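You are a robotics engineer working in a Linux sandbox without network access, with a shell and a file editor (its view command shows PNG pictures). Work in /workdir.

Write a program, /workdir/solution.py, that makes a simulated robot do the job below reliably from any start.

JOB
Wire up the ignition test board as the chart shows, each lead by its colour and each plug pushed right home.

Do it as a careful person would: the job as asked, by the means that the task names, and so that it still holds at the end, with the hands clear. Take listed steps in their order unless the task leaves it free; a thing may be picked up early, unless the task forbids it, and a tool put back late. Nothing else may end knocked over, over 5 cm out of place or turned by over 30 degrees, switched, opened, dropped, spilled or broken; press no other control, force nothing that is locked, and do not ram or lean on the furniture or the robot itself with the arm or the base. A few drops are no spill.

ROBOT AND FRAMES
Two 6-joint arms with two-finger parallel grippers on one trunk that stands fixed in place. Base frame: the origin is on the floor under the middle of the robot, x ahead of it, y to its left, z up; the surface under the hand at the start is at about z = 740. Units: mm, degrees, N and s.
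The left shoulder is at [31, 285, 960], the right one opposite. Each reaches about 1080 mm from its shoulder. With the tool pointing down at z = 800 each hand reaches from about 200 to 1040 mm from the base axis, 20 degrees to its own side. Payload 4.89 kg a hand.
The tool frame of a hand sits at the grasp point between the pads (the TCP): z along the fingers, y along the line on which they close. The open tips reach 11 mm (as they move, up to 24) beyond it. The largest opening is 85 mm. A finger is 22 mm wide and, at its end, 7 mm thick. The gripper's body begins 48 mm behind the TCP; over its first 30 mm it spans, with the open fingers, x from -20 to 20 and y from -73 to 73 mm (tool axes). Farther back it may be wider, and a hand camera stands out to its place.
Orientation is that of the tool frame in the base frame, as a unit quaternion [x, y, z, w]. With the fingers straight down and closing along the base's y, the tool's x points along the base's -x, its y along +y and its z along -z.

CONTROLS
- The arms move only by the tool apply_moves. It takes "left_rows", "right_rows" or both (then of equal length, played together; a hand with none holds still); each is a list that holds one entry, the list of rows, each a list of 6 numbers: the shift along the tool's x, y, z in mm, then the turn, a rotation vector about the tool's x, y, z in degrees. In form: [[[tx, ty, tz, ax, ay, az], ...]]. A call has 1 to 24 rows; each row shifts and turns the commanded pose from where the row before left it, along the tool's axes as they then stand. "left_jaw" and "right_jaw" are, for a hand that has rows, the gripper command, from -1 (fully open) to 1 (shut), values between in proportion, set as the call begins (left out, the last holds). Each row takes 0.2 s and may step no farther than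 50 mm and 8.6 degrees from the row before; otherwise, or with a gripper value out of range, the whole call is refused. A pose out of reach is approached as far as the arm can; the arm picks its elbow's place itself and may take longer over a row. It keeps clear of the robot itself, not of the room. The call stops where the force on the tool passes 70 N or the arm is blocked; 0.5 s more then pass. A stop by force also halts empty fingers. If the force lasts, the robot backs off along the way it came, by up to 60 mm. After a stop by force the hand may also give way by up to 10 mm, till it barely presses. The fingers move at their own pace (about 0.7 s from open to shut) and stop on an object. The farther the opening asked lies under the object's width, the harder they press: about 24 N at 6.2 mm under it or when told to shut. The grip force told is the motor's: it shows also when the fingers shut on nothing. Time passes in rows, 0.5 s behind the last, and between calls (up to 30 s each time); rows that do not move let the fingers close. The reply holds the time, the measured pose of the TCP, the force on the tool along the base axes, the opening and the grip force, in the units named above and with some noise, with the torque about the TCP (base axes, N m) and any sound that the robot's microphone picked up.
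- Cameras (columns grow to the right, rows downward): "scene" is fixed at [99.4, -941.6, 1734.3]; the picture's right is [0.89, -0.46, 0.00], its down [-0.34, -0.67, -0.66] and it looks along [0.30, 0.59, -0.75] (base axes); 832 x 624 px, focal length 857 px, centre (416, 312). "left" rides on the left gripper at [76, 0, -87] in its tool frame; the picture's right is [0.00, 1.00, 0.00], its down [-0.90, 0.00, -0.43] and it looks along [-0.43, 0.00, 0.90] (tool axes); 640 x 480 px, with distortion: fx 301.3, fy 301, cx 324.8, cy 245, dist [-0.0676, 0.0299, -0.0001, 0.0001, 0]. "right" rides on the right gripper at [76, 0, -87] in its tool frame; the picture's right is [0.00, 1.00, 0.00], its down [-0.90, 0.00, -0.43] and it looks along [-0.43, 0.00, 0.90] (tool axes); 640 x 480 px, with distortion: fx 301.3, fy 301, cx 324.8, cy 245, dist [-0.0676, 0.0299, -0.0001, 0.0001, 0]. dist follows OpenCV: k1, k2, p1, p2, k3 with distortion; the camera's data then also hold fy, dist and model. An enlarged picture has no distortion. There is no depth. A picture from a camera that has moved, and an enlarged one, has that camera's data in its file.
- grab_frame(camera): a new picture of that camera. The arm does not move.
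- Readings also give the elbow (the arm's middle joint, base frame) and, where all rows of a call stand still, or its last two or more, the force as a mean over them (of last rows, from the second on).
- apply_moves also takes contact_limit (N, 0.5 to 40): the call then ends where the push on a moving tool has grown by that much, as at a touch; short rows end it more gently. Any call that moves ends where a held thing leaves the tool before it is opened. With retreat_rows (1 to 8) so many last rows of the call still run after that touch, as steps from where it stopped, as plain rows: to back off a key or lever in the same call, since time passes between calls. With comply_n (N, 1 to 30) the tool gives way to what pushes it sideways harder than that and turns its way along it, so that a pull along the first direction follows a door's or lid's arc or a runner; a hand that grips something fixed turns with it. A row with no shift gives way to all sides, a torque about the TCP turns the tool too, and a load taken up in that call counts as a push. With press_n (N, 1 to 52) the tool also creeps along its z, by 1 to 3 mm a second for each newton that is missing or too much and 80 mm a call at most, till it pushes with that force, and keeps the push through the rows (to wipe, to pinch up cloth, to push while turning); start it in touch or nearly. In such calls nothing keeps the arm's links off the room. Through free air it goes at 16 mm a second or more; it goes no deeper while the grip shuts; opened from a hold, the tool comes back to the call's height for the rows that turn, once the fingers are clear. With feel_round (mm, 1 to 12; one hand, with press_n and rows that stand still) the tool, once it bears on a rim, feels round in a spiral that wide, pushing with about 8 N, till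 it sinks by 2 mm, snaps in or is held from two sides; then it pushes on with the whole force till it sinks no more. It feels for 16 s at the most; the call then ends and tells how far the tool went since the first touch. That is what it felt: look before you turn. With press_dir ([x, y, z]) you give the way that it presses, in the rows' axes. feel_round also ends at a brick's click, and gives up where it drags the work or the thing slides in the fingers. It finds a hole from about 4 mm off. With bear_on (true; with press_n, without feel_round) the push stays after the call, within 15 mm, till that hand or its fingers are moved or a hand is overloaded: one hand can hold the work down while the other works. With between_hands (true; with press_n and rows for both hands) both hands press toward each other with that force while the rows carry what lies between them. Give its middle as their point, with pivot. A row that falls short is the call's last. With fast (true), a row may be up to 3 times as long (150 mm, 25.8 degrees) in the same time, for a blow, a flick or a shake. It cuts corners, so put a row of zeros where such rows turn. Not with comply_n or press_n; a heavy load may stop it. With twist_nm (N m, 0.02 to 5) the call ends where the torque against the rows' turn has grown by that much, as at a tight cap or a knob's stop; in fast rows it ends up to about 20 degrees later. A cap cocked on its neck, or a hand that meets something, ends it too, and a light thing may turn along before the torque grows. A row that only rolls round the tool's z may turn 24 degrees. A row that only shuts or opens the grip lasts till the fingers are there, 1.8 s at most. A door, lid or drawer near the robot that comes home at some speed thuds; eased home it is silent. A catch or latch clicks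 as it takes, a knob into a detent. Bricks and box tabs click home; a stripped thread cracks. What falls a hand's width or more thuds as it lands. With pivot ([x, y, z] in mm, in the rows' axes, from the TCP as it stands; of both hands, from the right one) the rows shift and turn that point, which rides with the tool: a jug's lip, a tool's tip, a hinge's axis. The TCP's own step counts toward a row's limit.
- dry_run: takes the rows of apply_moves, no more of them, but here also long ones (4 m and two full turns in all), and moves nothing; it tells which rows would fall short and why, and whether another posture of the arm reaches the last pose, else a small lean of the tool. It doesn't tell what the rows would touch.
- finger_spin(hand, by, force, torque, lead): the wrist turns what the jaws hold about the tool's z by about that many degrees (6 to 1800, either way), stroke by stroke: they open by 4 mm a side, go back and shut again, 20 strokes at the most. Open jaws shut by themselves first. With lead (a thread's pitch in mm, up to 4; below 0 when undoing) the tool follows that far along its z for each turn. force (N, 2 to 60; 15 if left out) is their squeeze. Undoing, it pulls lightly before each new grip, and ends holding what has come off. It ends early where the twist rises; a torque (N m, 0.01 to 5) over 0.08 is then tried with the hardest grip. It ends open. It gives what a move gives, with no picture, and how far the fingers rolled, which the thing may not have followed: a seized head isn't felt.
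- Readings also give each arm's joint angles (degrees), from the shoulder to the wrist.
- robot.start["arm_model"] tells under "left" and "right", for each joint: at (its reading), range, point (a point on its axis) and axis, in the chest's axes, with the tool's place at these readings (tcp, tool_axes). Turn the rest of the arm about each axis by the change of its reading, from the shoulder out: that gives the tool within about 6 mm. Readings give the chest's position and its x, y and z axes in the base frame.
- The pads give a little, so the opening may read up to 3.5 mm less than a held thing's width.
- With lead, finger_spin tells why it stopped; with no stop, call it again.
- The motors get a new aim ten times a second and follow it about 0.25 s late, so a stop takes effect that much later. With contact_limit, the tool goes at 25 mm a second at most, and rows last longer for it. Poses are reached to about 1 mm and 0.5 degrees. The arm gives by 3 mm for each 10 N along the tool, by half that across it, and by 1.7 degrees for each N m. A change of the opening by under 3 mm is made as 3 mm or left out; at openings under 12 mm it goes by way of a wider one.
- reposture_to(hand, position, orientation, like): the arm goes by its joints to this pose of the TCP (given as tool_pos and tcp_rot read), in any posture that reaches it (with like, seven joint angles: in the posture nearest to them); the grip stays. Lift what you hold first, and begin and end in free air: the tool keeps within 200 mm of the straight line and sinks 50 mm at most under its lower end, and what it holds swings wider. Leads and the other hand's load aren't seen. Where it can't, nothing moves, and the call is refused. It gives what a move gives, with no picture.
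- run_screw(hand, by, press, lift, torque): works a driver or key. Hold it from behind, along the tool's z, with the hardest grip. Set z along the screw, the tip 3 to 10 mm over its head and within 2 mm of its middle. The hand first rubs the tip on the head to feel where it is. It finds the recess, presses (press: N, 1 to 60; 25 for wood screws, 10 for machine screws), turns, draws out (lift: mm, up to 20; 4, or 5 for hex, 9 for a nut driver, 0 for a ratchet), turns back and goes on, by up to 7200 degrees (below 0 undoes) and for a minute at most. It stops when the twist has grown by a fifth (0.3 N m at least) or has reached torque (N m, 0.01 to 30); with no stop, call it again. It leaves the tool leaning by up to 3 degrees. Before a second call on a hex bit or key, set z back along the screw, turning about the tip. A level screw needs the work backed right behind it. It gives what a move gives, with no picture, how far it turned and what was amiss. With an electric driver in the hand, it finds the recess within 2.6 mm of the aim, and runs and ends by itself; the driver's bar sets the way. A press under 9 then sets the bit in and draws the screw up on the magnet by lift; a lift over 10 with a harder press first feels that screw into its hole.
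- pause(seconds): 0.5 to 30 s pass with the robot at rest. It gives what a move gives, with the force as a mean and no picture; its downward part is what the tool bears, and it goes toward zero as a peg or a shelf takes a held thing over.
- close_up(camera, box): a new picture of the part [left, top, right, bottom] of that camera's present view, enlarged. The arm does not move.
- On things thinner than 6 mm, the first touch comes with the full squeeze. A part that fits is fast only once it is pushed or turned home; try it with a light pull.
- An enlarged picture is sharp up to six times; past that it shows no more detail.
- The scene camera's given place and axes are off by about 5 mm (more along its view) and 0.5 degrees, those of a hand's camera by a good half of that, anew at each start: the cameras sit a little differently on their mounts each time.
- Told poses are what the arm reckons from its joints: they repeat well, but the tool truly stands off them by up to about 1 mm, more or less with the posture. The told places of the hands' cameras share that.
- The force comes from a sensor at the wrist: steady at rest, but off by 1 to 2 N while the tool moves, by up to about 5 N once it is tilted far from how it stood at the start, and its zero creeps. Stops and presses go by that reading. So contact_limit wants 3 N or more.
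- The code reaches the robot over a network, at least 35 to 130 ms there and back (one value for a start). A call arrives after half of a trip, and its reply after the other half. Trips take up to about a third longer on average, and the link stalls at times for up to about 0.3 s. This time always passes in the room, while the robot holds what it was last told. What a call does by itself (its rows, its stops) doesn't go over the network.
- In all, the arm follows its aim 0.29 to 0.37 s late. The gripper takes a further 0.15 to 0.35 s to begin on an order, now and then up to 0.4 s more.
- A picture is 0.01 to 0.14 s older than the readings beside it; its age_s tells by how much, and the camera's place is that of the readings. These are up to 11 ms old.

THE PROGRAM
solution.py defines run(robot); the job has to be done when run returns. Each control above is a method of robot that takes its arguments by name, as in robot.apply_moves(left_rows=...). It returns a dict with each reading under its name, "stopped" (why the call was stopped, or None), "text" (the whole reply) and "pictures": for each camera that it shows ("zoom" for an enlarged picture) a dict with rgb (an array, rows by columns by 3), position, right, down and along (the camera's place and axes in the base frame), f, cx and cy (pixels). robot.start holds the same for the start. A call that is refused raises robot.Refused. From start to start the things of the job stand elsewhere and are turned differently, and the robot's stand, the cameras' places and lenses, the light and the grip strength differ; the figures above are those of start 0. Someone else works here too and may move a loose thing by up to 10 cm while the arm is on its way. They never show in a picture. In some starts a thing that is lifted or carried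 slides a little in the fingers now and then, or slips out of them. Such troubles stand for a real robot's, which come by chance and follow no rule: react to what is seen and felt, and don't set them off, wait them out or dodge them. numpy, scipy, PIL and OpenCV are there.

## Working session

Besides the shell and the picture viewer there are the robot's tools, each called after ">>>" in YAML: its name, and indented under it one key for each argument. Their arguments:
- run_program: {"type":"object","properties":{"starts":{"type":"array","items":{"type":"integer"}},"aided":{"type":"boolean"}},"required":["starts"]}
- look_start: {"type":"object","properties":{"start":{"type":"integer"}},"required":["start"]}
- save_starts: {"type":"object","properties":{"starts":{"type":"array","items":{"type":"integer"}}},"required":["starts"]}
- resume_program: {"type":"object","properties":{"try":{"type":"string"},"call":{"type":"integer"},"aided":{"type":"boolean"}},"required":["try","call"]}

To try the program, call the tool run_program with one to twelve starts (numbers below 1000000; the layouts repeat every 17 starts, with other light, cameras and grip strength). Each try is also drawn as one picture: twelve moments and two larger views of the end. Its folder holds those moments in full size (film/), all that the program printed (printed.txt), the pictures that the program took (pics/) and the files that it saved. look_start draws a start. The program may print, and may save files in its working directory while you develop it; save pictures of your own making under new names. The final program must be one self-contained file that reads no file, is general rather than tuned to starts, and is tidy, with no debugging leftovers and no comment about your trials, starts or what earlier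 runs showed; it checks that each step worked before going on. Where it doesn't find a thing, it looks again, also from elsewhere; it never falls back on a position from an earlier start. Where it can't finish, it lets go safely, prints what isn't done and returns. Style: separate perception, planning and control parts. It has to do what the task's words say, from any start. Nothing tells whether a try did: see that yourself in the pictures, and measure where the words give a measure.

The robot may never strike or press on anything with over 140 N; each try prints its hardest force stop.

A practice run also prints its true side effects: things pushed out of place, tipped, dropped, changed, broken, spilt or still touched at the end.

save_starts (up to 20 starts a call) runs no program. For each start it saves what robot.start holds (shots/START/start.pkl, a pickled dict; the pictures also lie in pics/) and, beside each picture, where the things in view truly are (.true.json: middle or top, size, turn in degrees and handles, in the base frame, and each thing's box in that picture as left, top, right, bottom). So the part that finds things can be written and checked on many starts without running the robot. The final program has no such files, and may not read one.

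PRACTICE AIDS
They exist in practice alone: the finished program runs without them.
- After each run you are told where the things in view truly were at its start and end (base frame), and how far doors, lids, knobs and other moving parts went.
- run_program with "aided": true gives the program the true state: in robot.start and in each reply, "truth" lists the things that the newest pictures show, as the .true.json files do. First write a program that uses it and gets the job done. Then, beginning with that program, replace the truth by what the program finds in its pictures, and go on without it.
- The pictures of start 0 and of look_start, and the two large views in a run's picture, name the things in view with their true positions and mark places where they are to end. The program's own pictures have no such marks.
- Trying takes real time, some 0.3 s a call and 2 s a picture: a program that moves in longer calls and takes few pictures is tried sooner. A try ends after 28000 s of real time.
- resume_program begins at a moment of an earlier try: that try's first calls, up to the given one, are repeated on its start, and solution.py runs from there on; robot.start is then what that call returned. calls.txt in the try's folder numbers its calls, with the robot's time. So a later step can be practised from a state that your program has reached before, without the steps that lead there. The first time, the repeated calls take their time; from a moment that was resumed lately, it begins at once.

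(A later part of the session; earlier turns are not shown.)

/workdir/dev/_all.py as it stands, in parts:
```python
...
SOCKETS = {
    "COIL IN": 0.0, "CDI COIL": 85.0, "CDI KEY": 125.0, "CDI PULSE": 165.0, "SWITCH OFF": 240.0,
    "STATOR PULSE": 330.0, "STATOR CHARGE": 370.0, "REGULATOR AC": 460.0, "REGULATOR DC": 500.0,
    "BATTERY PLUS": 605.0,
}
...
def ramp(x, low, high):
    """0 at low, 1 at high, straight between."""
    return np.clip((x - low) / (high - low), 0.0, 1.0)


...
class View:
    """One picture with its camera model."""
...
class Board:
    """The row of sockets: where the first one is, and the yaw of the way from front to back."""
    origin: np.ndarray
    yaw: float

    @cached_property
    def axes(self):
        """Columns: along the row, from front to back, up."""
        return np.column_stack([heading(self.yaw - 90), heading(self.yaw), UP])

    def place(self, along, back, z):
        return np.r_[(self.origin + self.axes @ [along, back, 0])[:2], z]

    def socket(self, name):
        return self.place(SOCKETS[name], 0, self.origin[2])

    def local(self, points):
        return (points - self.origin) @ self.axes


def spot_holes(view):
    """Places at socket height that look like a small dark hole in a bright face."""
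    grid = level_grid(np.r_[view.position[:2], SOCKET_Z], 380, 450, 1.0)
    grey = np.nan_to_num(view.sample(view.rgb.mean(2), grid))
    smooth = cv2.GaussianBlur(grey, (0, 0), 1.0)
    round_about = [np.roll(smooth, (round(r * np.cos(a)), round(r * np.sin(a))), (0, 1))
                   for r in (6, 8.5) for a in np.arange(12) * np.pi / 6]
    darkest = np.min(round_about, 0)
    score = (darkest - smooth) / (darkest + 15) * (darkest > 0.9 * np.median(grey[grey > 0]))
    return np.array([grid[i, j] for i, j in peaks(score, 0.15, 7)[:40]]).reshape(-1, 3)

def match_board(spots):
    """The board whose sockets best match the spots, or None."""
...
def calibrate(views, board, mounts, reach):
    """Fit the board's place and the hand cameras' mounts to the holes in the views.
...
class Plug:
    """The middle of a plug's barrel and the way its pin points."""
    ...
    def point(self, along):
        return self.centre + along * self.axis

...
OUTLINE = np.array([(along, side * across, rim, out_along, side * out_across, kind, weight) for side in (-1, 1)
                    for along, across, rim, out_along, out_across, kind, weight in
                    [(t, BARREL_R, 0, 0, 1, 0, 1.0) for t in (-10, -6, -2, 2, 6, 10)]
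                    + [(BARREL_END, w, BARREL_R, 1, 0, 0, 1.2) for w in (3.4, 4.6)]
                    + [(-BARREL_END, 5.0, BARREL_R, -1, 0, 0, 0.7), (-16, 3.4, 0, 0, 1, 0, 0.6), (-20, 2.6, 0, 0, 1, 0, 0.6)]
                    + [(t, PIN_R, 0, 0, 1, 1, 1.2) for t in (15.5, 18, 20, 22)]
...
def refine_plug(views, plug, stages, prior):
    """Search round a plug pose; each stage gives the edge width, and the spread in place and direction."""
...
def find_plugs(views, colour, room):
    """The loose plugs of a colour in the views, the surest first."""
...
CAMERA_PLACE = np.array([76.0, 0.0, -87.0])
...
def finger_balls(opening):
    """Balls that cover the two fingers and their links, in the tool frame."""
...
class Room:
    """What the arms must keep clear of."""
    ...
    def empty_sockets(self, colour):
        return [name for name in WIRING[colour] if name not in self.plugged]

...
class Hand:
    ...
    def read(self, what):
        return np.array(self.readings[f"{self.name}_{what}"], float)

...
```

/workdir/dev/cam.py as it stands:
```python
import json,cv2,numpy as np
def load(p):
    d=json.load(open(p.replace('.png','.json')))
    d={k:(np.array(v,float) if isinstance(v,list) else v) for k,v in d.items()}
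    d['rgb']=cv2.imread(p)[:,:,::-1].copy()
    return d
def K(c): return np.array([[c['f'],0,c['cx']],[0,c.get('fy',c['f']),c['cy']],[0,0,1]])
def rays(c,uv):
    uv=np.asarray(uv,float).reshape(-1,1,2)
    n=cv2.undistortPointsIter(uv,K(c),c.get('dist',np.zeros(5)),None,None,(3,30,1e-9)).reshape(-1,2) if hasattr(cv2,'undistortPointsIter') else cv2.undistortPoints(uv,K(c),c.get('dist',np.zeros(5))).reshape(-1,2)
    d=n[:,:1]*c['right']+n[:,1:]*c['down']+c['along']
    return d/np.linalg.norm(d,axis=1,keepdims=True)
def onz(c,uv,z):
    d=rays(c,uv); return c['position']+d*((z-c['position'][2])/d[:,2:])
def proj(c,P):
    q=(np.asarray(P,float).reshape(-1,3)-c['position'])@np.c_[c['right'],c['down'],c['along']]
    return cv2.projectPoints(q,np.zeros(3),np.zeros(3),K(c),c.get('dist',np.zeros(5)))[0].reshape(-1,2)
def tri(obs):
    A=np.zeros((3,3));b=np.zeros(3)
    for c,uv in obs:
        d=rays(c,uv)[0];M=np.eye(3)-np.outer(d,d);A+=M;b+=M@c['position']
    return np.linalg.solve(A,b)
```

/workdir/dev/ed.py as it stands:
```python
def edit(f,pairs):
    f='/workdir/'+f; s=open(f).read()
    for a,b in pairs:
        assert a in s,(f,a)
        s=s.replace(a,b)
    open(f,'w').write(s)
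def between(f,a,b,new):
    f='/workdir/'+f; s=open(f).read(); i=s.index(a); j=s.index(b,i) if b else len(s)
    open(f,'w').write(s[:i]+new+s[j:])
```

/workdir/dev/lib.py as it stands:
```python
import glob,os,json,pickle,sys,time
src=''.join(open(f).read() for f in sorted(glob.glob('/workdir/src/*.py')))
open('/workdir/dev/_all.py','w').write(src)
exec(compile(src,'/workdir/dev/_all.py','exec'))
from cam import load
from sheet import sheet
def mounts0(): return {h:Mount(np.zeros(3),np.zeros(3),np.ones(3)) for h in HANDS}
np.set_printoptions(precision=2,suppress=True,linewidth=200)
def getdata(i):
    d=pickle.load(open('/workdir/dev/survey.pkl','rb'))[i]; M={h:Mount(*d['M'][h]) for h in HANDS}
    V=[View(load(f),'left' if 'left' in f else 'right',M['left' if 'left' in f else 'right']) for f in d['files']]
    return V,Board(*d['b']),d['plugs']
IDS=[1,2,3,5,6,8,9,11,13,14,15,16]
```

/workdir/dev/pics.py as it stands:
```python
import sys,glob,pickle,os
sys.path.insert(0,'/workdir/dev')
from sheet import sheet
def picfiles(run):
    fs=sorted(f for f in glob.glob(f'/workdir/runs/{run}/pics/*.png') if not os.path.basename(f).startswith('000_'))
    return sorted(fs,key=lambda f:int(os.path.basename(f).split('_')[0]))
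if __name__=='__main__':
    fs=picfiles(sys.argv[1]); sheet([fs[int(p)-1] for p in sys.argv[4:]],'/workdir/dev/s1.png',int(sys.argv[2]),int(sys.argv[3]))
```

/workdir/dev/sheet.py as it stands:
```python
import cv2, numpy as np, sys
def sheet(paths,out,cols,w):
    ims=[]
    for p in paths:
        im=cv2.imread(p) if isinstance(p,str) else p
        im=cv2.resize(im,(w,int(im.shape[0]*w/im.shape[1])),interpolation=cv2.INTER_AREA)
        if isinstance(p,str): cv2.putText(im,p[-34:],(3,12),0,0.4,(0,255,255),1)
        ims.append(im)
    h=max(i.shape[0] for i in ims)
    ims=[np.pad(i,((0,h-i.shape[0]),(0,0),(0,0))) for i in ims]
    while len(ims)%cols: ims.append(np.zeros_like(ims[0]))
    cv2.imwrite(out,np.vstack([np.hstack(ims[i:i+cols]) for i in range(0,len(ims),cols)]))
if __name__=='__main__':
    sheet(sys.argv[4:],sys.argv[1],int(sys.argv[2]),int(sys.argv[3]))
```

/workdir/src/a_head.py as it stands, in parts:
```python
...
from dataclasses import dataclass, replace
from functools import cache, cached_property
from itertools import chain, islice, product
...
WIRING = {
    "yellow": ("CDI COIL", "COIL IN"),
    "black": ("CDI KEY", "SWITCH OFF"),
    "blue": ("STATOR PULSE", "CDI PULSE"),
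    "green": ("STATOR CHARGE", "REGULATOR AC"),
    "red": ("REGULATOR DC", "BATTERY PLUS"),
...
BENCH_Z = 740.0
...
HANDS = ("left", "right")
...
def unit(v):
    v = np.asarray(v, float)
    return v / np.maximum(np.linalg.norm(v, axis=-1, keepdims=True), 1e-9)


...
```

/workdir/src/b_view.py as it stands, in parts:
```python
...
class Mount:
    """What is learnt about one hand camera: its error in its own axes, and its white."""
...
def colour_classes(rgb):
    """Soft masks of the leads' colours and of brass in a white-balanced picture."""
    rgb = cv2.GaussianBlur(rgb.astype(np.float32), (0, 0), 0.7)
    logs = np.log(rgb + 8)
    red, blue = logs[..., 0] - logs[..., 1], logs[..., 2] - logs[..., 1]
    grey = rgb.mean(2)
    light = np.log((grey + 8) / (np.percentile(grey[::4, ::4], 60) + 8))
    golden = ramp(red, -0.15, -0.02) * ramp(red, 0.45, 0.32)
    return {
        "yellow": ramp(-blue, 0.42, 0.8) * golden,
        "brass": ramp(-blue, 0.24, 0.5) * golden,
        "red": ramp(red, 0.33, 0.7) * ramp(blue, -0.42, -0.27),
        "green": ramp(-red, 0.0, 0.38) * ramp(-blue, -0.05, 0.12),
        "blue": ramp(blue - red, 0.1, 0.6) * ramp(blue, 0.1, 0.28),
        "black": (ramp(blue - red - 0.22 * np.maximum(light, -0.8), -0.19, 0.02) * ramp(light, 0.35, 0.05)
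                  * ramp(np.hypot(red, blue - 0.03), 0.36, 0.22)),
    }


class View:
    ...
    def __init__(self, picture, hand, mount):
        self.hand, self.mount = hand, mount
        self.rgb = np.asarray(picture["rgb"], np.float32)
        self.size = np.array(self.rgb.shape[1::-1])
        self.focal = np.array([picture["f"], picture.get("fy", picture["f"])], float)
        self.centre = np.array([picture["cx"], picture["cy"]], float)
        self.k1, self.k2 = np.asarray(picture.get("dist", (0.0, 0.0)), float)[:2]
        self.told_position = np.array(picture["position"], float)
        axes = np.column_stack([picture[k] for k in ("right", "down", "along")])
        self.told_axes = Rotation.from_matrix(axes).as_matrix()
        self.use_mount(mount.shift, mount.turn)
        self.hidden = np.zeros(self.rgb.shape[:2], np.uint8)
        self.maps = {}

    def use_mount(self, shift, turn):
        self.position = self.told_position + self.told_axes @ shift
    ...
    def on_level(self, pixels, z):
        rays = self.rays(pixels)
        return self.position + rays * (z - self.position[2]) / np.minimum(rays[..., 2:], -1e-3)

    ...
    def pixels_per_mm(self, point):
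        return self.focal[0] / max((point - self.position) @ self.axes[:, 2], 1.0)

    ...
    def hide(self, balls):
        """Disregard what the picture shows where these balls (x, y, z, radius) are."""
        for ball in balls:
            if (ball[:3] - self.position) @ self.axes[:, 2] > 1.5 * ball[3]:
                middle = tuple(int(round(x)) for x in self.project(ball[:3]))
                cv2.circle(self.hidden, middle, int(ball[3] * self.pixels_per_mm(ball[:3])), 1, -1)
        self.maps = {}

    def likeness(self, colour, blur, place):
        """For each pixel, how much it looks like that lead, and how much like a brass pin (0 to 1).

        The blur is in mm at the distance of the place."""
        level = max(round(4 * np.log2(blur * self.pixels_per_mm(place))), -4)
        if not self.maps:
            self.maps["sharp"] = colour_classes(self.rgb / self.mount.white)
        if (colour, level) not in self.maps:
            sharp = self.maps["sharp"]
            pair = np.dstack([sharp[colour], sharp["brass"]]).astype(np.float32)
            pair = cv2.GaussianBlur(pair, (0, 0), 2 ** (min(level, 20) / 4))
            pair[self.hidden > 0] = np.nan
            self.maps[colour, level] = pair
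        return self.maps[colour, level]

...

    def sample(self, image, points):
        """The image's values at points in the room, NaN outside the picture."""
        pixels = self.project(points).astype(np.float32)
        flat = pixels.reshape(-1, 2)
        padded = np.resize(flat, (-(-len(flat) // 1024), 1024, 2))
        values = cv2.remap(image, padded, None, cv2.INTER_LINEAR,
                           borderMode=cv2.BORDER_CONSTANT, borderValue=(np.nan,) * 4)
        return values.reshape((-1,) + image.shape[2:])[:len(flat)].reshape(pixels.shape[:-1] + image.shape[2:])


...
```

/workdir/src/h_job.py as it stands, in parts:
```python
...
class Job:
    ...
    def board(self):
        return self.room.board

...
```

View /workdir/dev/s1.png

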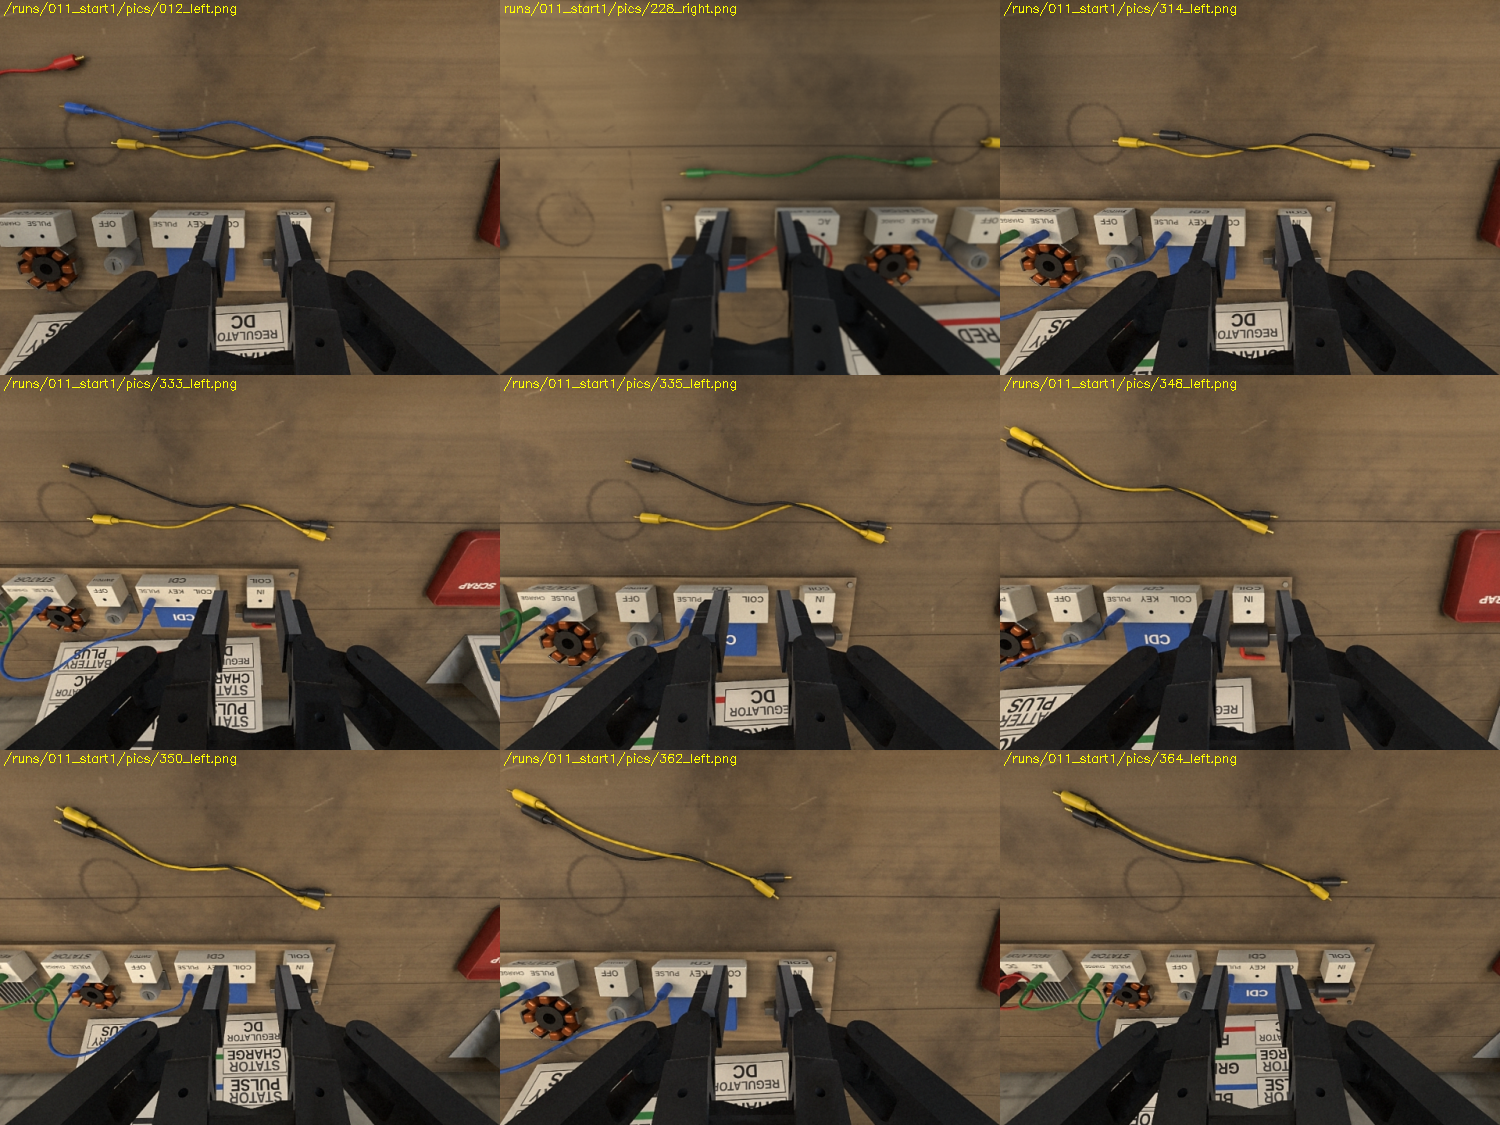

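```bash
cd /workdir && grep -B9 -A3 PRESS_DOWN runs/011_start1/log.txt | cut -c1-210 | head -16; echo; grep -B5 -A3 PRESS_DOWN runs/011_start14/log.txt | cut -c1-210; echo;  grep -B3 -A3 PRESS_DOWN runs/011_start3/log.txt | cut -c1-210
cat > dev/t_final.py <<'E'
import pickle,sys,numpy as np
for r in sys.argv[1:]:
    rec=pickle.load(open(f'/workdir/runs/{r}/rec.pkl','rb')); last={}; hi=[]
    for n,(k,a,q) in enumerate(rec):
        if k in('close_up','grab_frame'):
            for t in q.get('truth',[]):
                if t['name'].endswith('plug'):
                    c=t['centre']
                    if t['tilt']<8 and c[2]<800: last[t['name'][:3],round(c[1]/20)]=c[2]
                    elif k=='grab_frame' and c[2]>752: hi.append((t['name'][:3],tuple(np.round(c).astype(int).tolist()),t['tilt']))
    print(r,[(k[0],v) for k,v in sorted(last.items(),key=lambda x:-x[0][1])],set(hi))
E
python dev/t_final.py 011_start{1,3,4,6,7,10,12,14}
```

```text
[482 t1025 p158]   track black [ 264.6 -194.3  746.1] yaw-105 tilt-0 s0.66 d [ 0.2  0.4 -0. ]  err[ 2.  -1.1  0.1] truetilt0
[485 t1030 p159]   track black [ 264.8 -194.5  746.1] yaw-106 tilt-0 s0.64 d [ 0.2 -0.2 -0. ]  err[ 2.2 -1.3  0.1] truetilt0
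[487 t1033 p159]   pick (array([-2.4,  0. , 24.3]), 45) open 12.2 grip 33.1 z 764.9
[493 t1046 p161]   held black [481.3  60.3 824.5] yaw-87 tilt89 s0.41 d [ 0. -0. -1.] dtip [-0.  -0.4 -1. ]  err[ 0.3  0.2 -1.5] truetilt89
[493 t1046 p161]   watch True offs [('left', array([ 0. , -0.4,  0.1])), ('right', array([1.8, 0.9, 0.3]))] 110 43
[496 t1048 p163]   held black [481.6  60.1 810.9] yaw-157 tilt90 s0.40 d [ 0.3  0.  -0.2] dtip [ 0.2  0.3 -0.2]  err[ 0.6  0.1 -2.1] truetilt90
[496 t1048 p163]   line_up True miss [ 0.3 -0.1  3.4]
[504 t1064 p163]   push True -1.5/-0 4.5/5 7.9/13 10.2/15 10.6/19 10.6/24 12.4/26 12.7/32 F [-2.2  1.4 32. ]
[509 t1070 p165]   standing black -1.5  err[ 0.2  0.1 -2.5] truetilt89
[519 t1090 p165]   PRESS_DOWN -51.9/-1/o19 -4.0/0/o19 -4.8/3/o7 -4.8/3/o7 -3.7/21/o8 -3.5/26/o8 -3.2/31/o10 -4.6/3/o2 -3.4/0/o22 -51.5/-0/o22
[521 t1090 p167]   standing black -1.5  err[ 0.2  0.1 -2.5] truetilt89
[523 t1097 p167] TRANSFER -> True
[523 t1097 p167]   stepped {'red': 0, 'blue': 0, 'green': 0, 'black': 0, 'yellow': 3} 159
--
[813 t1596 p264]   track yellow [326.9 184.6 747.5] yaw173 tilt7 s0.78 d [-0.2  1.4  0.1]  err[-1.   0.4  0.8] truetilt2
[815 t1598 p265]   track yellow [326.8 184.5 747.5] yaw173 tilt7 s0.84 d [-0.1 -0.2  0. ]  err[-1.1  0.2  0.8] truetilt2

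[658 t1314 p190]   nogo left [393.2 300.7 940.3] 0 38 at [369.3 134.9 891.9]
[658 t1314 p190]   nogo right [393.2 300.7 940.3] 0 38 at [ 377.5 -519.9 1028.2]
[660 t1317 p191]   standing yellow 1.75  err[-1.8  0.9 -0.7] truetilt89
[670 t1338 p191]   STOP stopped in row 4 (left hand): the held thing left the tool; the commanded pose is now the measured one
[670 t1338 p191]   TXT stopped in row 4 (left hand): the held thing left the tool; the commanded pose is now the measured one
[672 t1342 p191]   PRESS_DOWN -51.9/-0/o19 -3.0/-1/o19 -4.3/-0/o19 -4.3/-0/o8 -4.3/-0/o8 0.8/12/o8 0.5/19/o2 0.6/26/o2 0.1/-0/o7 0.1/-0/o22 -47.3/-1/o22
[673 t1343 p191]   nogo left [393.2 300.7 940.3] 0 38 at [413.2 300.7 943.8]
[673 t1343 p191]   nogo right [393.2 300.7 940.3] 0 38 at [ 377.  -519.5 1028.4]
[675 t1346 p192]   standing yellow 0.25  err[-1.8  0.9 -0.7] truetilt89

[475 t925 p151]   nogo left [393.6 300.6 940.3] 0 38 at [ 380.4  520.4 1029.2]
[475 t925 p151]   nogo right [393.6 300.6 940.3] 0 38 at [369.1 -70.4 894.1]
[477 t928 p152]   standing yellow 1.5  err[-1.4  0.9 -0.7] truetilt89
[488 t948 p152]   PRESS_DOWN -51.4/-0/o19 -3.9/-1/o19 -3.9/-1/o6 -3.9/-1/o6 0.2/14/o7 0.3/20/o7 0.5/28/o7 -0.1/2/o6 1.0/-1/o22 -46.3/-2/o22
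[489 t950 p152]   nogo left [393.6 300.6 940.3] 0 38 at [413.2 300.4 942.4]
[489 t950 p152]   nogo right [393.6 300.6 940.3] 0 38 at [368.7 -70.4 894.2]
[491 t952 p153]   standing yellow 0.75  err[-1.4  0.9 -0.7] truetilt89
011_start1 [('yel', 791.0), ('blu', 791.0), ('bla', 791.0), ('blu', 791.0), ('gre', 791.0), ('gre', 791.0), ('red', 791.0), ('red', 791.0)] set()
011_start3 [('yel', 791.0), ('yel', 791.0), ('bla', 791.0), ('blu', 791.0), ('bla', 791.0), ('blu', 791.0), ('gre', 791.0), ('gre', 791.0), ('red', 791.0), ('red', 791.0)] set()
011_start4 [('yel', 791.0), ('yel', 791.0), ('bla', 791.0), ('blu', 791.0), ('bla', 791.0), ('blu', 791.0), ('gre', 791.0), ('gre', 791.0), ('red', 791.0), ('red', 791.0)] set()
011_start6 [('yel', 791.0), ('yel', 791.0), ('bla', 791.0), ('blu', 791.0), ('bla', 791.0), ('blu', 791.0), ('gre', 791.0), ('gre', 791.0), ('red', 791.0), ('red', 791.0)] set()
011_start7 [('yel', 791.0), ('yel', 791.0), ('bla', 791.0), ('blu', 791.0), ('bla', 791.0), ('blu', 791.0), ('gre', 791.0), ('gre', 791.0), ('red', 791.0), ('red', 791.0)] set()
011_start10 [('yel', 791.0), ('yel', 791.0), ('bla', 792.0), ('blu', 791.0), ('bla', 791.0), ('blu', 791.0), ('gre', 791.0), ('gre', 791.0), ('red', 791.0), ('red', 791.0)] set()
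011_start12 [('yel', 791.0), ('yel', 791.0), ('bla', 791.0), ('blu', 791.0), ('bla', 791.0), ('blu', 791.0), ('gre', 791.0), ('gre', 791.0), ('red', 791.0), ('red', 791.0)] set()
011_start14 [('yel', 791.0), ('yel', 791.0), ('bla', 791.0), ('blu', 792.0), ('bla', 792.0), ('blu', 791.0), ('gre', 791.0), ('gre', 791.0), ('red', 791.0), ('red', 791.0)] set()
```

```bash
cd /workdir && cat > dev/t_hist.py <<'E'
import pickle,sys,numpy as np,itertools
r,col,y=sys.argv[1],sys.argv[2],float(sys.argv[3])
rec=pickle.load(open(f'/workdir/runs/{r}/rec.pkl','rb')); out=[]
for n,(k,a,q) in enumerate(rec):
    for t in q.get('truth',[]) if k in('close_up','grab_frame') else []:
        if t['name']==col+' plug' and abs(t['centre'][1]-y)<6 and t['tilt']<20: out.append((n,tuple(t['centre']),t['tilt'],t.get('top')))
for k,g in itertools.groupby(out,key=lambda o:o[1:]): g=list(g); print(g[0][0],g[-1][0],k)
print([t for t in rec[out[-1][0]][2]['truth'] if t['name']==col+' plug'][:1])
E
python dev/t_hist.py 011_start10 black 175;  python dev/t_hist.py 011_start14 black 60; python dev/t_hist.py 011_start14 blue 135; grep -h "push \|standing" runs/011_start10/log.txt | cut -c1-130 | sed -n '15,16p;21,30p'; grep -h "push \|standing" runs/011_start14/log.txt | cut -c1-130
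```

```text
425 426 ((480.0, 175.0, 821.0), 1, None)
430 431 ((482.0, 176.0, 807.0), 1, None)
440 484 ((481.0, 175.0, 792.0), 2, None)
492 565 ((481.0, 175.0, 792.0), 1, None)
[{'name': 'black plug', 'centre': [481.0, 175.0, 792.0], 'size': [12.0, 12.0, 36.0], 'yaw': 32.0, 'tilt': 1, 'foot_top_z': [774.0, 810.0]}]
173 174 ((479.0, 62.0, 818.0), 1, None)
177 178 ((481.0, 60.0, 806.0), 0, None)
187 336 ((481.0, 60.0, 791.0), 0, None)
346 350 ((481.0, 60.0, 792.0), 1, None)
360 364 ((480.0, 60.0, 792.0), 2, None)
375 645 ((481.0, 60.0, 792.0), 2, None)
655 694 ((481.0, 60.0, 792.0), 1, None)
[{'name': 'black plug', 'centre': [481.0, 175.0, 791.0], 'size': [12.0, 12.0, 36.0], 'yaw': 8.0, 'tilt': 1, 'foot_top_z': [773.0, 809.0]}]
639 640 ((481.0, 137.0, 822.0), 2, None)
644 645 ((481.0, 135.0, 806.0), 0, None)
655 694 ((481.0, 135.0, 792.0), 1, None)
[{'name': 'blue plug', 'centre': [481.0, 135.0, 792.0], 'size': [12.0, 12.0, 36.0], 'yaw': 0.0, 'tilt': 1, 'foot_top_z': [774.0, 810.0]}]
[436 t938 p143]   push True -1.4/1 4.5/7 8.0/16 10.7/16* 11.0/21 F [-0.9  1.5 20.6]
[441 t943 p145]   standing black -0.75  err[-0.5  0.1 -2.1] truetilt88
[546 t1141 p177]   standing yellow 1.0  err[-0.2  0.1 -1.1] truetilt90
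[548 t1144 p178]   standing yellow 0.5  err[-0.4  0.1 -1.1] truetilt89
[550 t1146 p179]   standing black 0.5  err[-0.5  0.1 -2.1] truetilt89
[552 t1148 p180]   standing blue 0.5  err[-0.6  0.1 -1.1] truetilt90
[554 t1151 p181]   standing black 0.25  err[-0.8  0.1 -1.1] truetilt89
[557 t1158 p182]   standing blue -0.5  err[-1.   0.1 -1.1] truetilt90
[559 t1160 p183]   standing green -0.5  err[-1.1  0.1 -1.1] truetilt90
[561 t1163 p184]   standing green -0.25  err[-1.3  0.1 -1.1] truetilt90
[563 t1165 p185]   standing red 0.0  err[-1.3  0.1 -1.1] truetilt90
[565 t1168 p186]   standing red 0.25  err[-1.6  0.1 -1.1] truetilt90
[56 t131 p22]   push True -2.2/0 3.7/5 7.2/13 11.6/8* 11.7/15 F [-1.8  0.8 14.8]
[61 t136 p24]   standing green -0.75  err[-0.6  0.9 -0.7] truetilt89
[99 t207 p36]   push True -1.1/0 4.1/6 7.7/15 11.8/12* 11.7/18 F [-0.7 -0.9 18. ]
[104 t212 p38]   standing green -0.75  err[-0.8  0.9 -0.7] truetilt90
[142 t291 p51]   push True -1.8/0 4.2/6 7.6/13 11.9/9* 11.9/15 F [-2.1 -0.3 14.6]
[147 t296 p53]   standing black -1.0  err[-1.5  0.9 -0.7] truetilt89
[183 t366 p64]   push True -1.6/-1 4.2/5 7.9/14 11.7/11* 11.7/17 F [-1.8 -0.1 16.9]
[188 t370 p66]   standing black -1.25  err[-1.2  0.9 -0.7] truetilt90
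[266 t548 p85]   push True -1.4/1 4.1/7 8.1/16 11.7/12* 11.8/18 F [-0.8 -1.7 17.9]
[271 t553 p87]   standing blue -0.75  err[-0.9  0.9 -0.7] truetilt89
[440 t922 p128]   push True -1.5/-1 5.5/4 11.7/8* 12.0/12 F [-1.8 -1.1 12.1]
[445 t927 p130]   standing yellow -0.75  err[-1.6  0.9 -0.7] truetilt89
[481 t991 p140]   push True -1.5/-0 4.3/6 8.1/14 12.1/12* 12.1/18 F [-1.8  0.5 17.9]
[486 t996 p142]   standing yellow -0.75  err[-1.8  0.9 -0.7] truetilt89
[533 t1091 p155]   push True -1.3/1 4.2/6 11.4/9* 12.6/13 F [ 0.7 -1.  13.3]
[538 t1096 p157]   standing red -1.0  err[-0.5  0.9 -0.7] truetilt90
[584 t1182 p170]   push True -1.8/1 4.1/7 8.2/16 12.0/13* 12.1/18 F [-3.1 -0.8 18.3]
[589 t1187 p172]   standing red -1.0  err[-0.2  0.9 -0.7] truetilt89
[651 t1303 p188]   push True -1.8/-0 3.9/6 7.6/15 9.5/18 10.3/21* 10.6/24 F [-1.7 -0.1 23.9]
[656 t1308 p190]   standing blue 0.25  err[-1.4  0.9 -1.7] truetilt89
[660 t1317 p191]   standing yellow 1.75  err[-1.8  0.9 -0.7] truetilt89
[675 t1346 p192]   standing yellow 0.25  err[-1.8  0.9 -0.7] truetilt89
[677 t1348 p193]   standing yellow 0.75  err[-1.6  0.9 -0.7] truetilt89
[679 t1350 p194]   standing black 0.0  err[-1.5  0.9 -0.7] truetilt89
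[681 t1352 p195]   standing blue 1.0  err[-1.4  0.9 -1.7] truetilt89
[683 t1354 p196]   standing black 0.25  err[-1.2  0.9 -1.7] truetilt89
[686 t1362 p197]   standing blue 0.0  err[-0.9  0.9 -0.7] truetilt90
[688 t1364 p198]   standing green -0.5  err[-0.8  0.9 -0.7] truetilt90
[690 t1366 p199]   standing green -0.25  err[-0.6  0.9 -0.7] truetilt89
[692 t1368 p200]   standing red -0.5  err[-0.5  0.9 -0.7] truetilt90
[694 t1371 p201]   standing red -0.25  err[-0.2  0.9 -0.7] truetilt89
```

```bash
cd /workdir/dev && cat > mkdata2.py <<'E'
from lib import *
from pics import picfiles
out=[]
for run in sys.argv[1:]:
    rec=pickle.load(open(f'/workdir/runs/{run}/rec.pkl','rb')); fs=picfiles(run); log=open(f'/workdir/runs/{run}/log.txt').read().splitlines()
    shots=[(n,k,a,q) for n,(k,a,q) in enumerate(rec) if k in('close_up','grab_frame')]
    assert len(shots)==len(fs),(run,len(shots),len(fs))
    p0=int([l for l in log if 'board True' in l][0].split(' p')[1].split(']')[0])
    M=mounts0(); V=[View(load(f),s[2]['camera'],M[s[2]['camera']]) for f,s in zip(fs[:p0],shots)]
    b=match_board(np.concatenate([spot_holes(v) for v in V[:2]]))
    for reach in (12,4): b,c=calibrate(V,b,M,reach)
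    marks=sorted({int(l.split(' p')[1].split(']')[0]) for l in log if '  ends' in l or '  old' in l})
    plugged={}; seen=0
    for p in marks[1:]:
        for s in shots[seen:p]:
            for t in s[3].get('truth',[]):
                if t['name'].endswith('plug') and t['tilt']<8 and t['centre'][2]<796:
                    for name in SOCKETS:
                        if np.linalg.norm((b.socket(name)-t['centre'])[:2])<6: plugged[name]=t['name'].split()[0]
        seen=p
        idx=[]; i=p-1
        while shots[i][1]=='close_up' and p-i<4: i-=1
        while shots[i][1]=='grab_frame' and len(idx)<3 and i>=p0: idx.append(i); i-=1
        if not idx or (out and out[-1]['files']==[fs[i] for i in idx[::-1]]): continue
        T={}
        for i in idx:
            for t in shots[i][3].get('truth',[]):
                if t['name'].endswith('plug') and not (t['tilt']<8 and 786<t['centre'][2]<796): T[t['name'],tuple(np.round(np.array(t['centre'])/6))]=t
        out.append(dict(run=run,p=p,files=[fs[i] for i in idx[::-1]],M={h:(m.shift,m.turn,m.white) for h,m in M.items()},b=(b.origin,b.yaw),plugged=dict(plugged),truth=list(T.values())))
    print(run,len(out),flush=True)
pickle.dump(out,open('survey2.pkl','wb'))
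E
time python mkdata2.py 011_start{1,3,4,6,7,10,12,14}
```

```text
011_start1 40
011_start3 54
011_start4 68
011_start6 86
011_start7 105
011_start10 125
011_start12 136
011_start14 164
real	0m28.615s
user	0m26.996s
sys	0m0.892s
```

```bash
cd /workdir/dev && python - <<'E'
from ed import *
edit('src/a_head.py',[("from functools import cache, cached_property","from functools import cache, cached_property, lru_cache")])
edit('src/b_view.py',[("""        self.hidden = np.zeros(self.rgb.shape[:2], np.uint8)
        self.maps = {}
""","""        self.hidden = np.zeros(self.rgb.shape[:2], np.uint8)
"""),("""1, -1)
        self.maps = {}
""","""1, -1)
""")])
between('src/b_view.py',"    def likeness(","    def sample(",'''    @cached_property
    def classes(self):
        return colour_classes(self.rgb / self.mount.white)

    @lru_cache(maxsize=36)
    def blurred(self, colour, level):
        pair = np.dstack([self.classes[colour], self.classes["brass"]])
        pair = cv2.GaussianBlur(pair, (0, 0), 2 ** (level / 4))
        pair[self.hidden > 0] = np.nan
        return pair

    def likeness(self, colour, blur, place):
        """For each pixel, how much it looks like that lead, and how much like a brass pin (0 to 1).

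        The blur is in mm at the distance of the place."""
        return self.blurred(colour, int(np.clip(round(4 * np.log2(blur * self.pixels_per_mm(place))), -4, 20)))

    @lru_cache(maxsize=24)
    def patches(self, colour, size):
        """How much each pixel stands out as the middle of a patch or line of that colour and width."""
        place = self.on_level(self.size * [0.5, 0.35], BENCH_Z)
        inner, outer = (self.likeness(colour, share * size, place)[..., 0] for share in (0.25, 0.9))
        return inner - outer

''')
edit('src/b_view.py',[("light = np.log((grey + 8) / (np.percentile(grey[::4, ::4], 60) + 8))","light = np.log((grey + 8) / float(np.percentile(grey[::4, ::4], 60) + 8))")])
E
cat > t_ph.py <<'E'
from t_map import *
import resource
D=pickle.load(open('survey2.pkl','rb'))
def get(d):
    Mo={h:Mount(*d['M'][h]) for h in HANDS}
    V=[]
    for f in d['files']:
        h='left' if 'left' in f else 'right'; v=View(load(f),h,Mo[h])
        # fingers at opening 26 from the camera's pose
        ax=np.array([[0,1,0],[-0.9,0,-0.43],[-0.43,0,0.9]],float); ax=Rotation.from_matrix(ax.T).as_matrix()
        tool=v.told_axes@ax.T; tcp=v.told_position-tool@CAMERA_PLACE; B=finger_balls(26)
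        v.hide(np.column_stack([B[:,:3]@tool.T+tcp,B[:,3]+2])); V.append(v)
    room=Room(np.array([m.points[0] for m in M.values()])); room.board=Board(*d['b']); room.plugged=d['plugged']
    return V,room
def contrasts(view,p,width=1.2):
    along, across, rim, out_along, out_across, kind, weight = OUTLINE.T
    centres,axes=p.centre[None],p.axis[None]
    likeness = view.likeness(p.colour, 0.6 * width, centres[0])
    sight = unit(centres - view.position); side = unit(np.cross(axes, sight))
    away, onward = np.cross(side, axes), np.cross(sight, side)
    bulge = -np.sign((sight * axes).sum(1))[:, None] * out_along * np.sqrt(np.maximum(rim ** 2 - across ** 2, 0))
    edge = (centres[:, None] + along[:, None] * axes[:, None] + across[:, None] * side[:, None] + bulge[..., None] * away[:, None])
    outward = width * (out_along[:, None] * onward[:, None] + out_across[:, None] * side[:, None])
    c = (view.sample(likeness, edge - outward) - view.sample(likeness, edge + outward))[0,np.arange(len(kind)), kind.astype(int)]
    mid=view.sample(likeness,p.centre+np.outer([-8,-4,0,4,8],p.axis))[:,0]
    return c.reshape(2,-1),mid
if __name__=='__main__':
    out=[]
    for i in range(int(sys.argv[1]),len(D),2):
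        d=D[i]; V,room=get(d)
        for c in WIRING:
            if not room.empty_sockets(c): continue
            for rank,p in enumerate(find_plugs(V,c,room)):
                e=min([np.linalg.norm(t['centre']-p.point(6)) for t in d['truth'] if t['name']==c+' plug']+[999])
                out.append(dict(i=i,c=c,rank=rank,e=e,centre=p.centre,axis=p.axis,loc=room.board.local(p.centre),s=p.score,con=[contrasts(v,p) for v in V]))
    pickle.dump(out,open(f'ph{sys.argv[1]}.pkl','wb')); print(resource.getrusage(0).ru_maxrss/1e3,time.process_time())
E
(python t_ph.py 0 & sleep 2; python t_ph.py 1; wait)
```

```text
504.928 141.040212167
508.52 143.807757884
```

```bash
cd /workdir/dev && cat > t_ph2.py <<'E'
from lib import *
import warnings; warnings.simplefilter('ignore')
O=pickle.load(open('ph0.pkl','rb'))+pickle.load(open('ph1.pkl','rb'))
D=pickle.load(open('survey2.pkl','rb'))
w=OUTLINE[:len(OUTLINE)//2,6]
def feats(o):
    pair=[np.minimum(*c) for c,m in o['con']]
    per=np.array([np.nansum(p*w)/w.sum() for p in pair]); known=np.array([(np.isfinite(p)@w)/w.sum() for p in pair])
    barrel=np.nanmean([p[:6] for p in pair]); mid=np.nanmean([m for c,m in o['con']])
    return per.sum()/max(known.sum(),1.5),known.sum(),barrel,mid
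for c in WIRING:
    R=[o for o in O if o['c']==c and o['e']<8]; F=[o for o in O if o['c']==c and o['e']>=8]
    A=np.array([feats(o) for o in R]); print(c,len(R),'real s',np.percentile([o['s'] for o in R],[0,5,50]),'pair',np.percentile(A[:,0],[0,5,50]),'barrel',np.nanpercentile(A[:,2],[0,5,50]),'mid',np.nanpercentile(A[:,3],[0,5,50]),'false',len(F))
    for o in sorted(R,key=lambda o:feats(o)[0])[:3]: print('   R',o['i'],o['loc'].round(),round(o['s'],2),np.array(feats(o)))
    for o in sorted(F,key=lambda o:-feats(o)[0])[:7]: print('   F',o['i'],o['loc'].round(),round(o['s'],2),np.array(feats(o)),'e',round(o['e']))
E
python t_ph2.py
```

```text
yellow 208 real s [0.28 0.39 0.46] pair [0.16 0.22 0.34] barrel [0.08 0.23 0.45] mid [0.5 0.9 1. ] false 194
   R 81 [ 216. -104.  -35.] 0.38 [0.16 3.   0.12 1.  ]
   R 112 [211. -87. -36.] 0.46 [0.17 0.75 0.39 1.  ]
   R 78 [ 218. -103.  -34.] 0.28 [0.18 3.   0.2  0.67]
   F 118 [ 28. -65.   7.] 0.43 [0.36 1.12 0.77 0.5 ] e 63
   F 123 [79. -7. 31.] 0.37 [0.33 1.5  0.38 0.99] e 199
   F 94 [86. 17. -1.] 0.51 [0.31 1.   0.55 1.  ] e 190
   F 33 [83. 10.  9.] 0.45 [0.3  1.25 0.45 1.  ] e 183
   F 45 [ -5. -61. -34.] 0.51 [0.3  1.13 0.54 1.  ] e 8
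   F 38 [84. 10.  9.] 0.43 [0.3  1.25 0.45 1.  ] e 184
   F 37 [84. 11.  8.] 0.45 [0.29 1.25 0.42 1.  ] e 185
black 138 real s [0.3  0.41 0.5 ] pair [0.19 0.24 0.4 ] barrel [0.21 0.33 0.55] mid [0.83 0.96 1.  ] false 106
   R 4 [-141. -104.  -36.] 0.59 [0.19 0.57 0.63 1.  ]
   R 16 [ 437. -218.  -37.] 0.3 [0.19 3.   0.24 0.96]
   R 54 [ 301. -125.  -37.] 0.43 [0.21 3.   0.21 1.  ]
   F 82 [ 337. -207.  -32.] 0.61 [0.35 1.   0.67 1.  ] e 12
   F 74 [467.  17.   8.] 0.38 [0.24 1.37 0.41 0.97] e 270
   F 57 [506.  16.  49.] 0.38 [0.22 1.18 0.67 0.97] e 260
   F 56 [600.  -2.  45.] 0.32 [0.22 1.5  0.42 0.92] e 335
   F 129 [247.  33.  12.] 0.3 [0.21 1.5  0.33 0.95] e 245
   F 114 [629.  11.  26.] 0.27 [0.21 2.   0.48 0.88] e 483
   F 81 [21.  3. 43.] 0.4 [0.21 1.43 0.44 0.95] e 173
blue 123 real s [0.34 0.45 0.58] pair [0.2  0.31 0.5 ] barrel [0.41 0.52 0.73] mid [0.68 0.99 1.  ] false 112
   R 128 [ 234. -183.  -37.] 0.48 [0.2  1.13 0.43 0.84]
   R 127 [ 233. -184.  -38.] 0.43 [0.23 2.57 0.41 0.88]
   R 129 [ 233. -183.  -38.] 0.49 [0.27 3.   0.55 0.89]
   F 79 [105. -13.  64.] 0.39 [0.32 1.5  0.55 1.  ] e 182
   F 127 [583.  34.  58.] 0.36 [0.25 1.37 0.53 0.92] e 418
   F 157 [327.   8.   6.] 0.28 [0.24 2.05 0.39 0.77] e 187
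   F 161 [159.  10.  65.] 0.4 [0.23 1.5  0.34 1.  ] e 126
   F 94 [133.  -3.  47.] 0.56 [0.19 0.5  0.77 0.77] e 209
   F 141 [173.  -4.  47.] 0.28 [0.19 2.   0.51 1.  ] e 148
   F 130 [128.   1.  39.] 0.38 [0.19 1.5  0.29 1.  ] e 231
green 91 real s [0.33 0.48 0.55] pair [0.22 0.31 0.49] barrel [0.38 0.54 0.71] mid [0.67 1.   1.  ] false 23
   R 44 [402. -70. -37.] 0.33 [0.22 3.   0.4  0.67]
   R 2 [626. -75. -37.] 0.6 [0.23 0.5  0.74 1.  ]
   R 99 [273. -72. -39.] 0.35 [0.23 3.   0.38 0.67]
   F 1 [174. 145.  59.] 0.36 [0.23 1.04 0.7  1.  ] e 294
   F 87 [563. -80. -32.] 0.55 [0.2  0.5  0.71 1.  ] e 17
   F 101 [371.   8.   5.] 0.3 [0.19 1.31 0.34 0.83] e 227
   F 126 [383.   8.  55.] 0.32 [0.1  1.   0.   0.56] e 253
   F 54 [252. 139.  62.] 0.38 [0.09 1.   0.36 1.  ] e 336
   F 5 [250. 146.  61.] 0.45 [0.09 0.57 0.33 1.  ] e 268
   F 137 [383. -48. -13.] 0.25 [0.06 3.   0.   0.78] e 111
red 96 real s [0.39 0.47 0.53] pair [0.23 0.33 0.47] barrel [0.35 0.51 0.67] mid [0.67 0.78 1.  ] false 61
   R 139 [583. -64. -35.] 0.6 [0.23 0.5  0.75 1.  ]
   R 144 [282. -66. -37.] 0.39 [0.25 3.   0.35 0.8 ]
   R 143 [282. -65. -37.] 0.4 [0.27 3.   0.39 0.78]
   F 152 [ -6.  84. -25.] 0.3 [0.25 1.75 0.48 1.  ] e 314
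   F 151 [ -1.  82. -24.] 0.3 [0.25 2.   0.53 1.  ] e 318
   F 146 [ -2.  81. -22.] 0.3 [0.24 2.   0.42 1.  ] e 309
   F 147 [ -3.  83. -23.] 0.29 [0.24 2.   0.47 1.  ] e 311
   F 106 [  0.  81. -22.] 0.31 [0.24 2.   0.49 0.99] e 512
   F 105 [ -1.  85. -25.] 0.29 [0.23 2.   0.55 0.99] e 515
   F 149 [ -1.  83. -24.] 0.3 [0.23 2.   0.53 1.  ] e 319
```

```bash
cd /workdir/dev && cat > t_ph3.py <<'E'
from lib import *
import warnings; warnings.simplefilter('ignore')
O=pickle.load(open('ph0.pkl','rb'))+pickle.load(open('ph1.pkl','rb'))
w=OUTLINE[:len(OUTLINE)//2,6]
def f2(o):
    per=sorted([np.nansum(np.minimum(*c)*w)/w.sum() for c,m in o['con']]+[0,0])
    per2=sorted([np.nansum((c[0]+c[1])/2*w)/w.sum() for c,m in o['con']]+[0,0])
    per3=sorted([np.nansum(np.nansum(c,0)/2*w)/w.sum() for c,m in o['con']]+[0,0])
    return per[-2],per2[-2],per3[-2]
off=lambda o:o['loc'][2]>-16 or o['loc'][1]>-36
for c in WIRING:
    R=np.array([f2(o) for o in O if o['c']==c and o['e']<8]); F=[o for o in O if o['c']==c and o['e']>=8 and off(o)]
    A=np.array([f2(o) for o in F])
    print(c,'real',np.percentile(R,[5,15,50],axis=0).T.tolist().__repr__()[:0],np.percentile(R,[5,15,50],axis=0).T.ravel(),'false',len(F),np.percentile(A,[90,97,100],axis=0).T.ravel())
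    print('   on-bench false:',[(o['i'],o['loc'].round().tolist(),round(o['s'],2),round(o['e'])) for o in O if o['c']==c and o['e']>=8 and not off(o) and o['s']>0.3][:12])
E
python t_ph3.py
```

```text
yellow real  [0.2  0.25 0.33 0.35 0.38 0.44 0.35 0.38 0.44] false 38 [0.19 0.23 0.27 0.37 0.42 0.42 0.37 0.42 0.42]
   on-bench false: [(0, [39.0, -110.0, -31.0], 0.46, 130), (0, [88.0, -102.0, -37.0], 0.31, 142), (2, [-45.0, -97.0, -37.0], 0.31, 56), (4, [38.0, -108.0, -37.0], 0.35, 139), (6, [97.0, -102.0, -37.0], 0.35, 134), (8, [38.0, -108.0, -37.0], 0.34, 138), (10, [65.0, -143.0, -37.0], 0.37, 97), (12, [153.0, -161.0, -37.0], 0.34, 119), (14, [151.0, -161.0, -37.0], 0.33, 117), (16, [197.0, -172.0, -37.0], 0.36, 63), (16, [261.0, -184.0, -37.0], 0.35, 115), (18, [198.0, -170.0, -37.0], 0.36, 63)]
black real  [0.15 0.25 0.39 0.22 0.39 0.48 0.25 0.39 0.48] false 100 [0.11 0.13 0.17 0.23 0.25 0.27 0.23 0.25 0.27]
   on-bench false: [(82, [337.0, -207.0, -32.0], 0.61, 12), (55, [-8.0, -110.0, -33.0], 0.45, 8)]
blue real  [0.   0.3  0.49 0.   0.42 0.54 0.   0.43 0.54] false 109 [0.08 0.12 0.17 0.22 0.24 0.28 0.22 0.24 0.28]
   on-bench false: [(70, [254.0, -138.0, -39.0], 0.38, 50), (69, [142.0, -206.0, -39.0], 0.36, 150)]
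green real  [0.22 0.33 0.49 0.24 0.46 0.52 0.26 0.46 0.53] false 14 [0.04 0.06 0.07 0.06 0.16 0.21 0.12 0.19 0.21]
   on-bench false: [(87, [563.0, -80.0, -32.0], 0.55, 17), (99, [430.0, -75.0, -37.0], 0.31, 149)]
red real  [0.24 0.4  0.46 0.28 0.48 0.52 0.3  0.48 0.52] false 55 [0.17 0.19 0.23 0.28 0.29 0.29 0.28 0.29 0.29]
   on-bench false: [(125, [492.0, -226.0, -38.0], 0.31, 144), (155, [581.0, -64.0, -35.0], 0.55, 10)]
```

```bash
cd /workdir/dev && cat > t_ph4.py <<'E'
from t_ph import *
import warnings; warnings.simplefilter('ignore')
O=[o for o in pickle.load(open('ph0.pkl','rb'))+pickle.load(open('ph1.pkl','rb')) if o['c']=='yellow']
base=colour_classes
res={}
vals=[]
for i in sorted({o['i'] for o in O})[::2]:
    V,room=get(D[i])
    for lo,hi in ((0.42,0.8),(0.5,1.1),(0.6,1.3)):
        for v in V:
            rgb = cv2.GaussianBlur(v.rgb/v.mount.white.astype(np.float32), (0, 0), 0.7); logs=np.log(rgb+8); red, blue = logs[..., 0] - logs[..., 1], logs[..., 2] - logs[..., 1]
            g=ramp(red, -0.15, -0.02) * ramp(red, 0.45, 0.32)
            v.classes['yellow']=(ramp(-blue,lo,hi)*g).astype(np.float32); v.nb=-blue
        View.blurred.cache_clear()
        for o in O:
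            if o['i']!=i or o['loc'][2]>-16 or o['loc'][1]>-36 or 8<o['e']<20: continue
            p=refine_plug(V,Plug('yellow',o['centre'],o['axis']),[(1.2,1.2,5)],resting_prior)
            con=[contrasts(v,p) for v in V]
            res.setdefault((lo,hi,o['e']<8),[]).append((p.score,np.nanmean([np.minimum(*c)[:6] for c,m in con]),np.nanmean([c[:,:6] for c,m in con])))
            if lo==0.42 and o['e']<8: vals.append((D[i]['run'],np.nanmedian([v.sample(v.nb,p.centre+np.outer([-6,0,6],p.axis)) for v in V]),np.median(V[0].nb[:200])))
for k,v in res.items(): print(k,len(v),np.percentile(v,[0,5,50] if k[2] else [50,95,100],axis=0).T.ravel())
for r in sorted({v[0] for v in vals}): print(r,np.percentile([v[1:] for v in vals if v[0]==r],[0,50],axis=0).T.ravel())
E
python t_ph4.py
```

```text
(0.42, 0.8, np.True_) 102 [0.28 0.4  0.46 0.12 0.24 0.44 0.31 0.45 0.55]
(0.42, 0.8, np.False_) 78 [0.31 0.38 0.47 0.   0.   0.2  0.26 0.37 0.4 ]
(0.5, 1.1, np.True_) 102 [0.24 0.36 0.44 0.25 0.39 0.51 0.31 0.47 0.57]
(0.5, 1.1, np.False_) 78 [0.26 0.35 0.4  0.   0.   0.28 0.15 0.3  0.4 ]
(0.6, 1.3, np.True_) 102 [0.19 0.29 0.37 0.17 0.25 0.4  0.22 0.32 0.47]
(0.6, 1.3, np.False_) 78 [0.22 0.31 0.36 0.   0.   0.23 0.08 0.23 0.3 ]
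011_start1 [0.76 0.95 0.17 0.18]
011_start10 [0.84 0.94 0.17 0.17]
011_start12 [0.76 0.88 0.18 0.18]
011_start14 [0.85 0.93 0.16 0.17]
011_start3 [0.89 0.97 0.17 0.18]
011_start4 [0.94 0.97 0.17 0.17]
011_start6 [0.85 0.9  0.18 0.19]
011_start7 [0.86 0.96 0.17 0.18]
```

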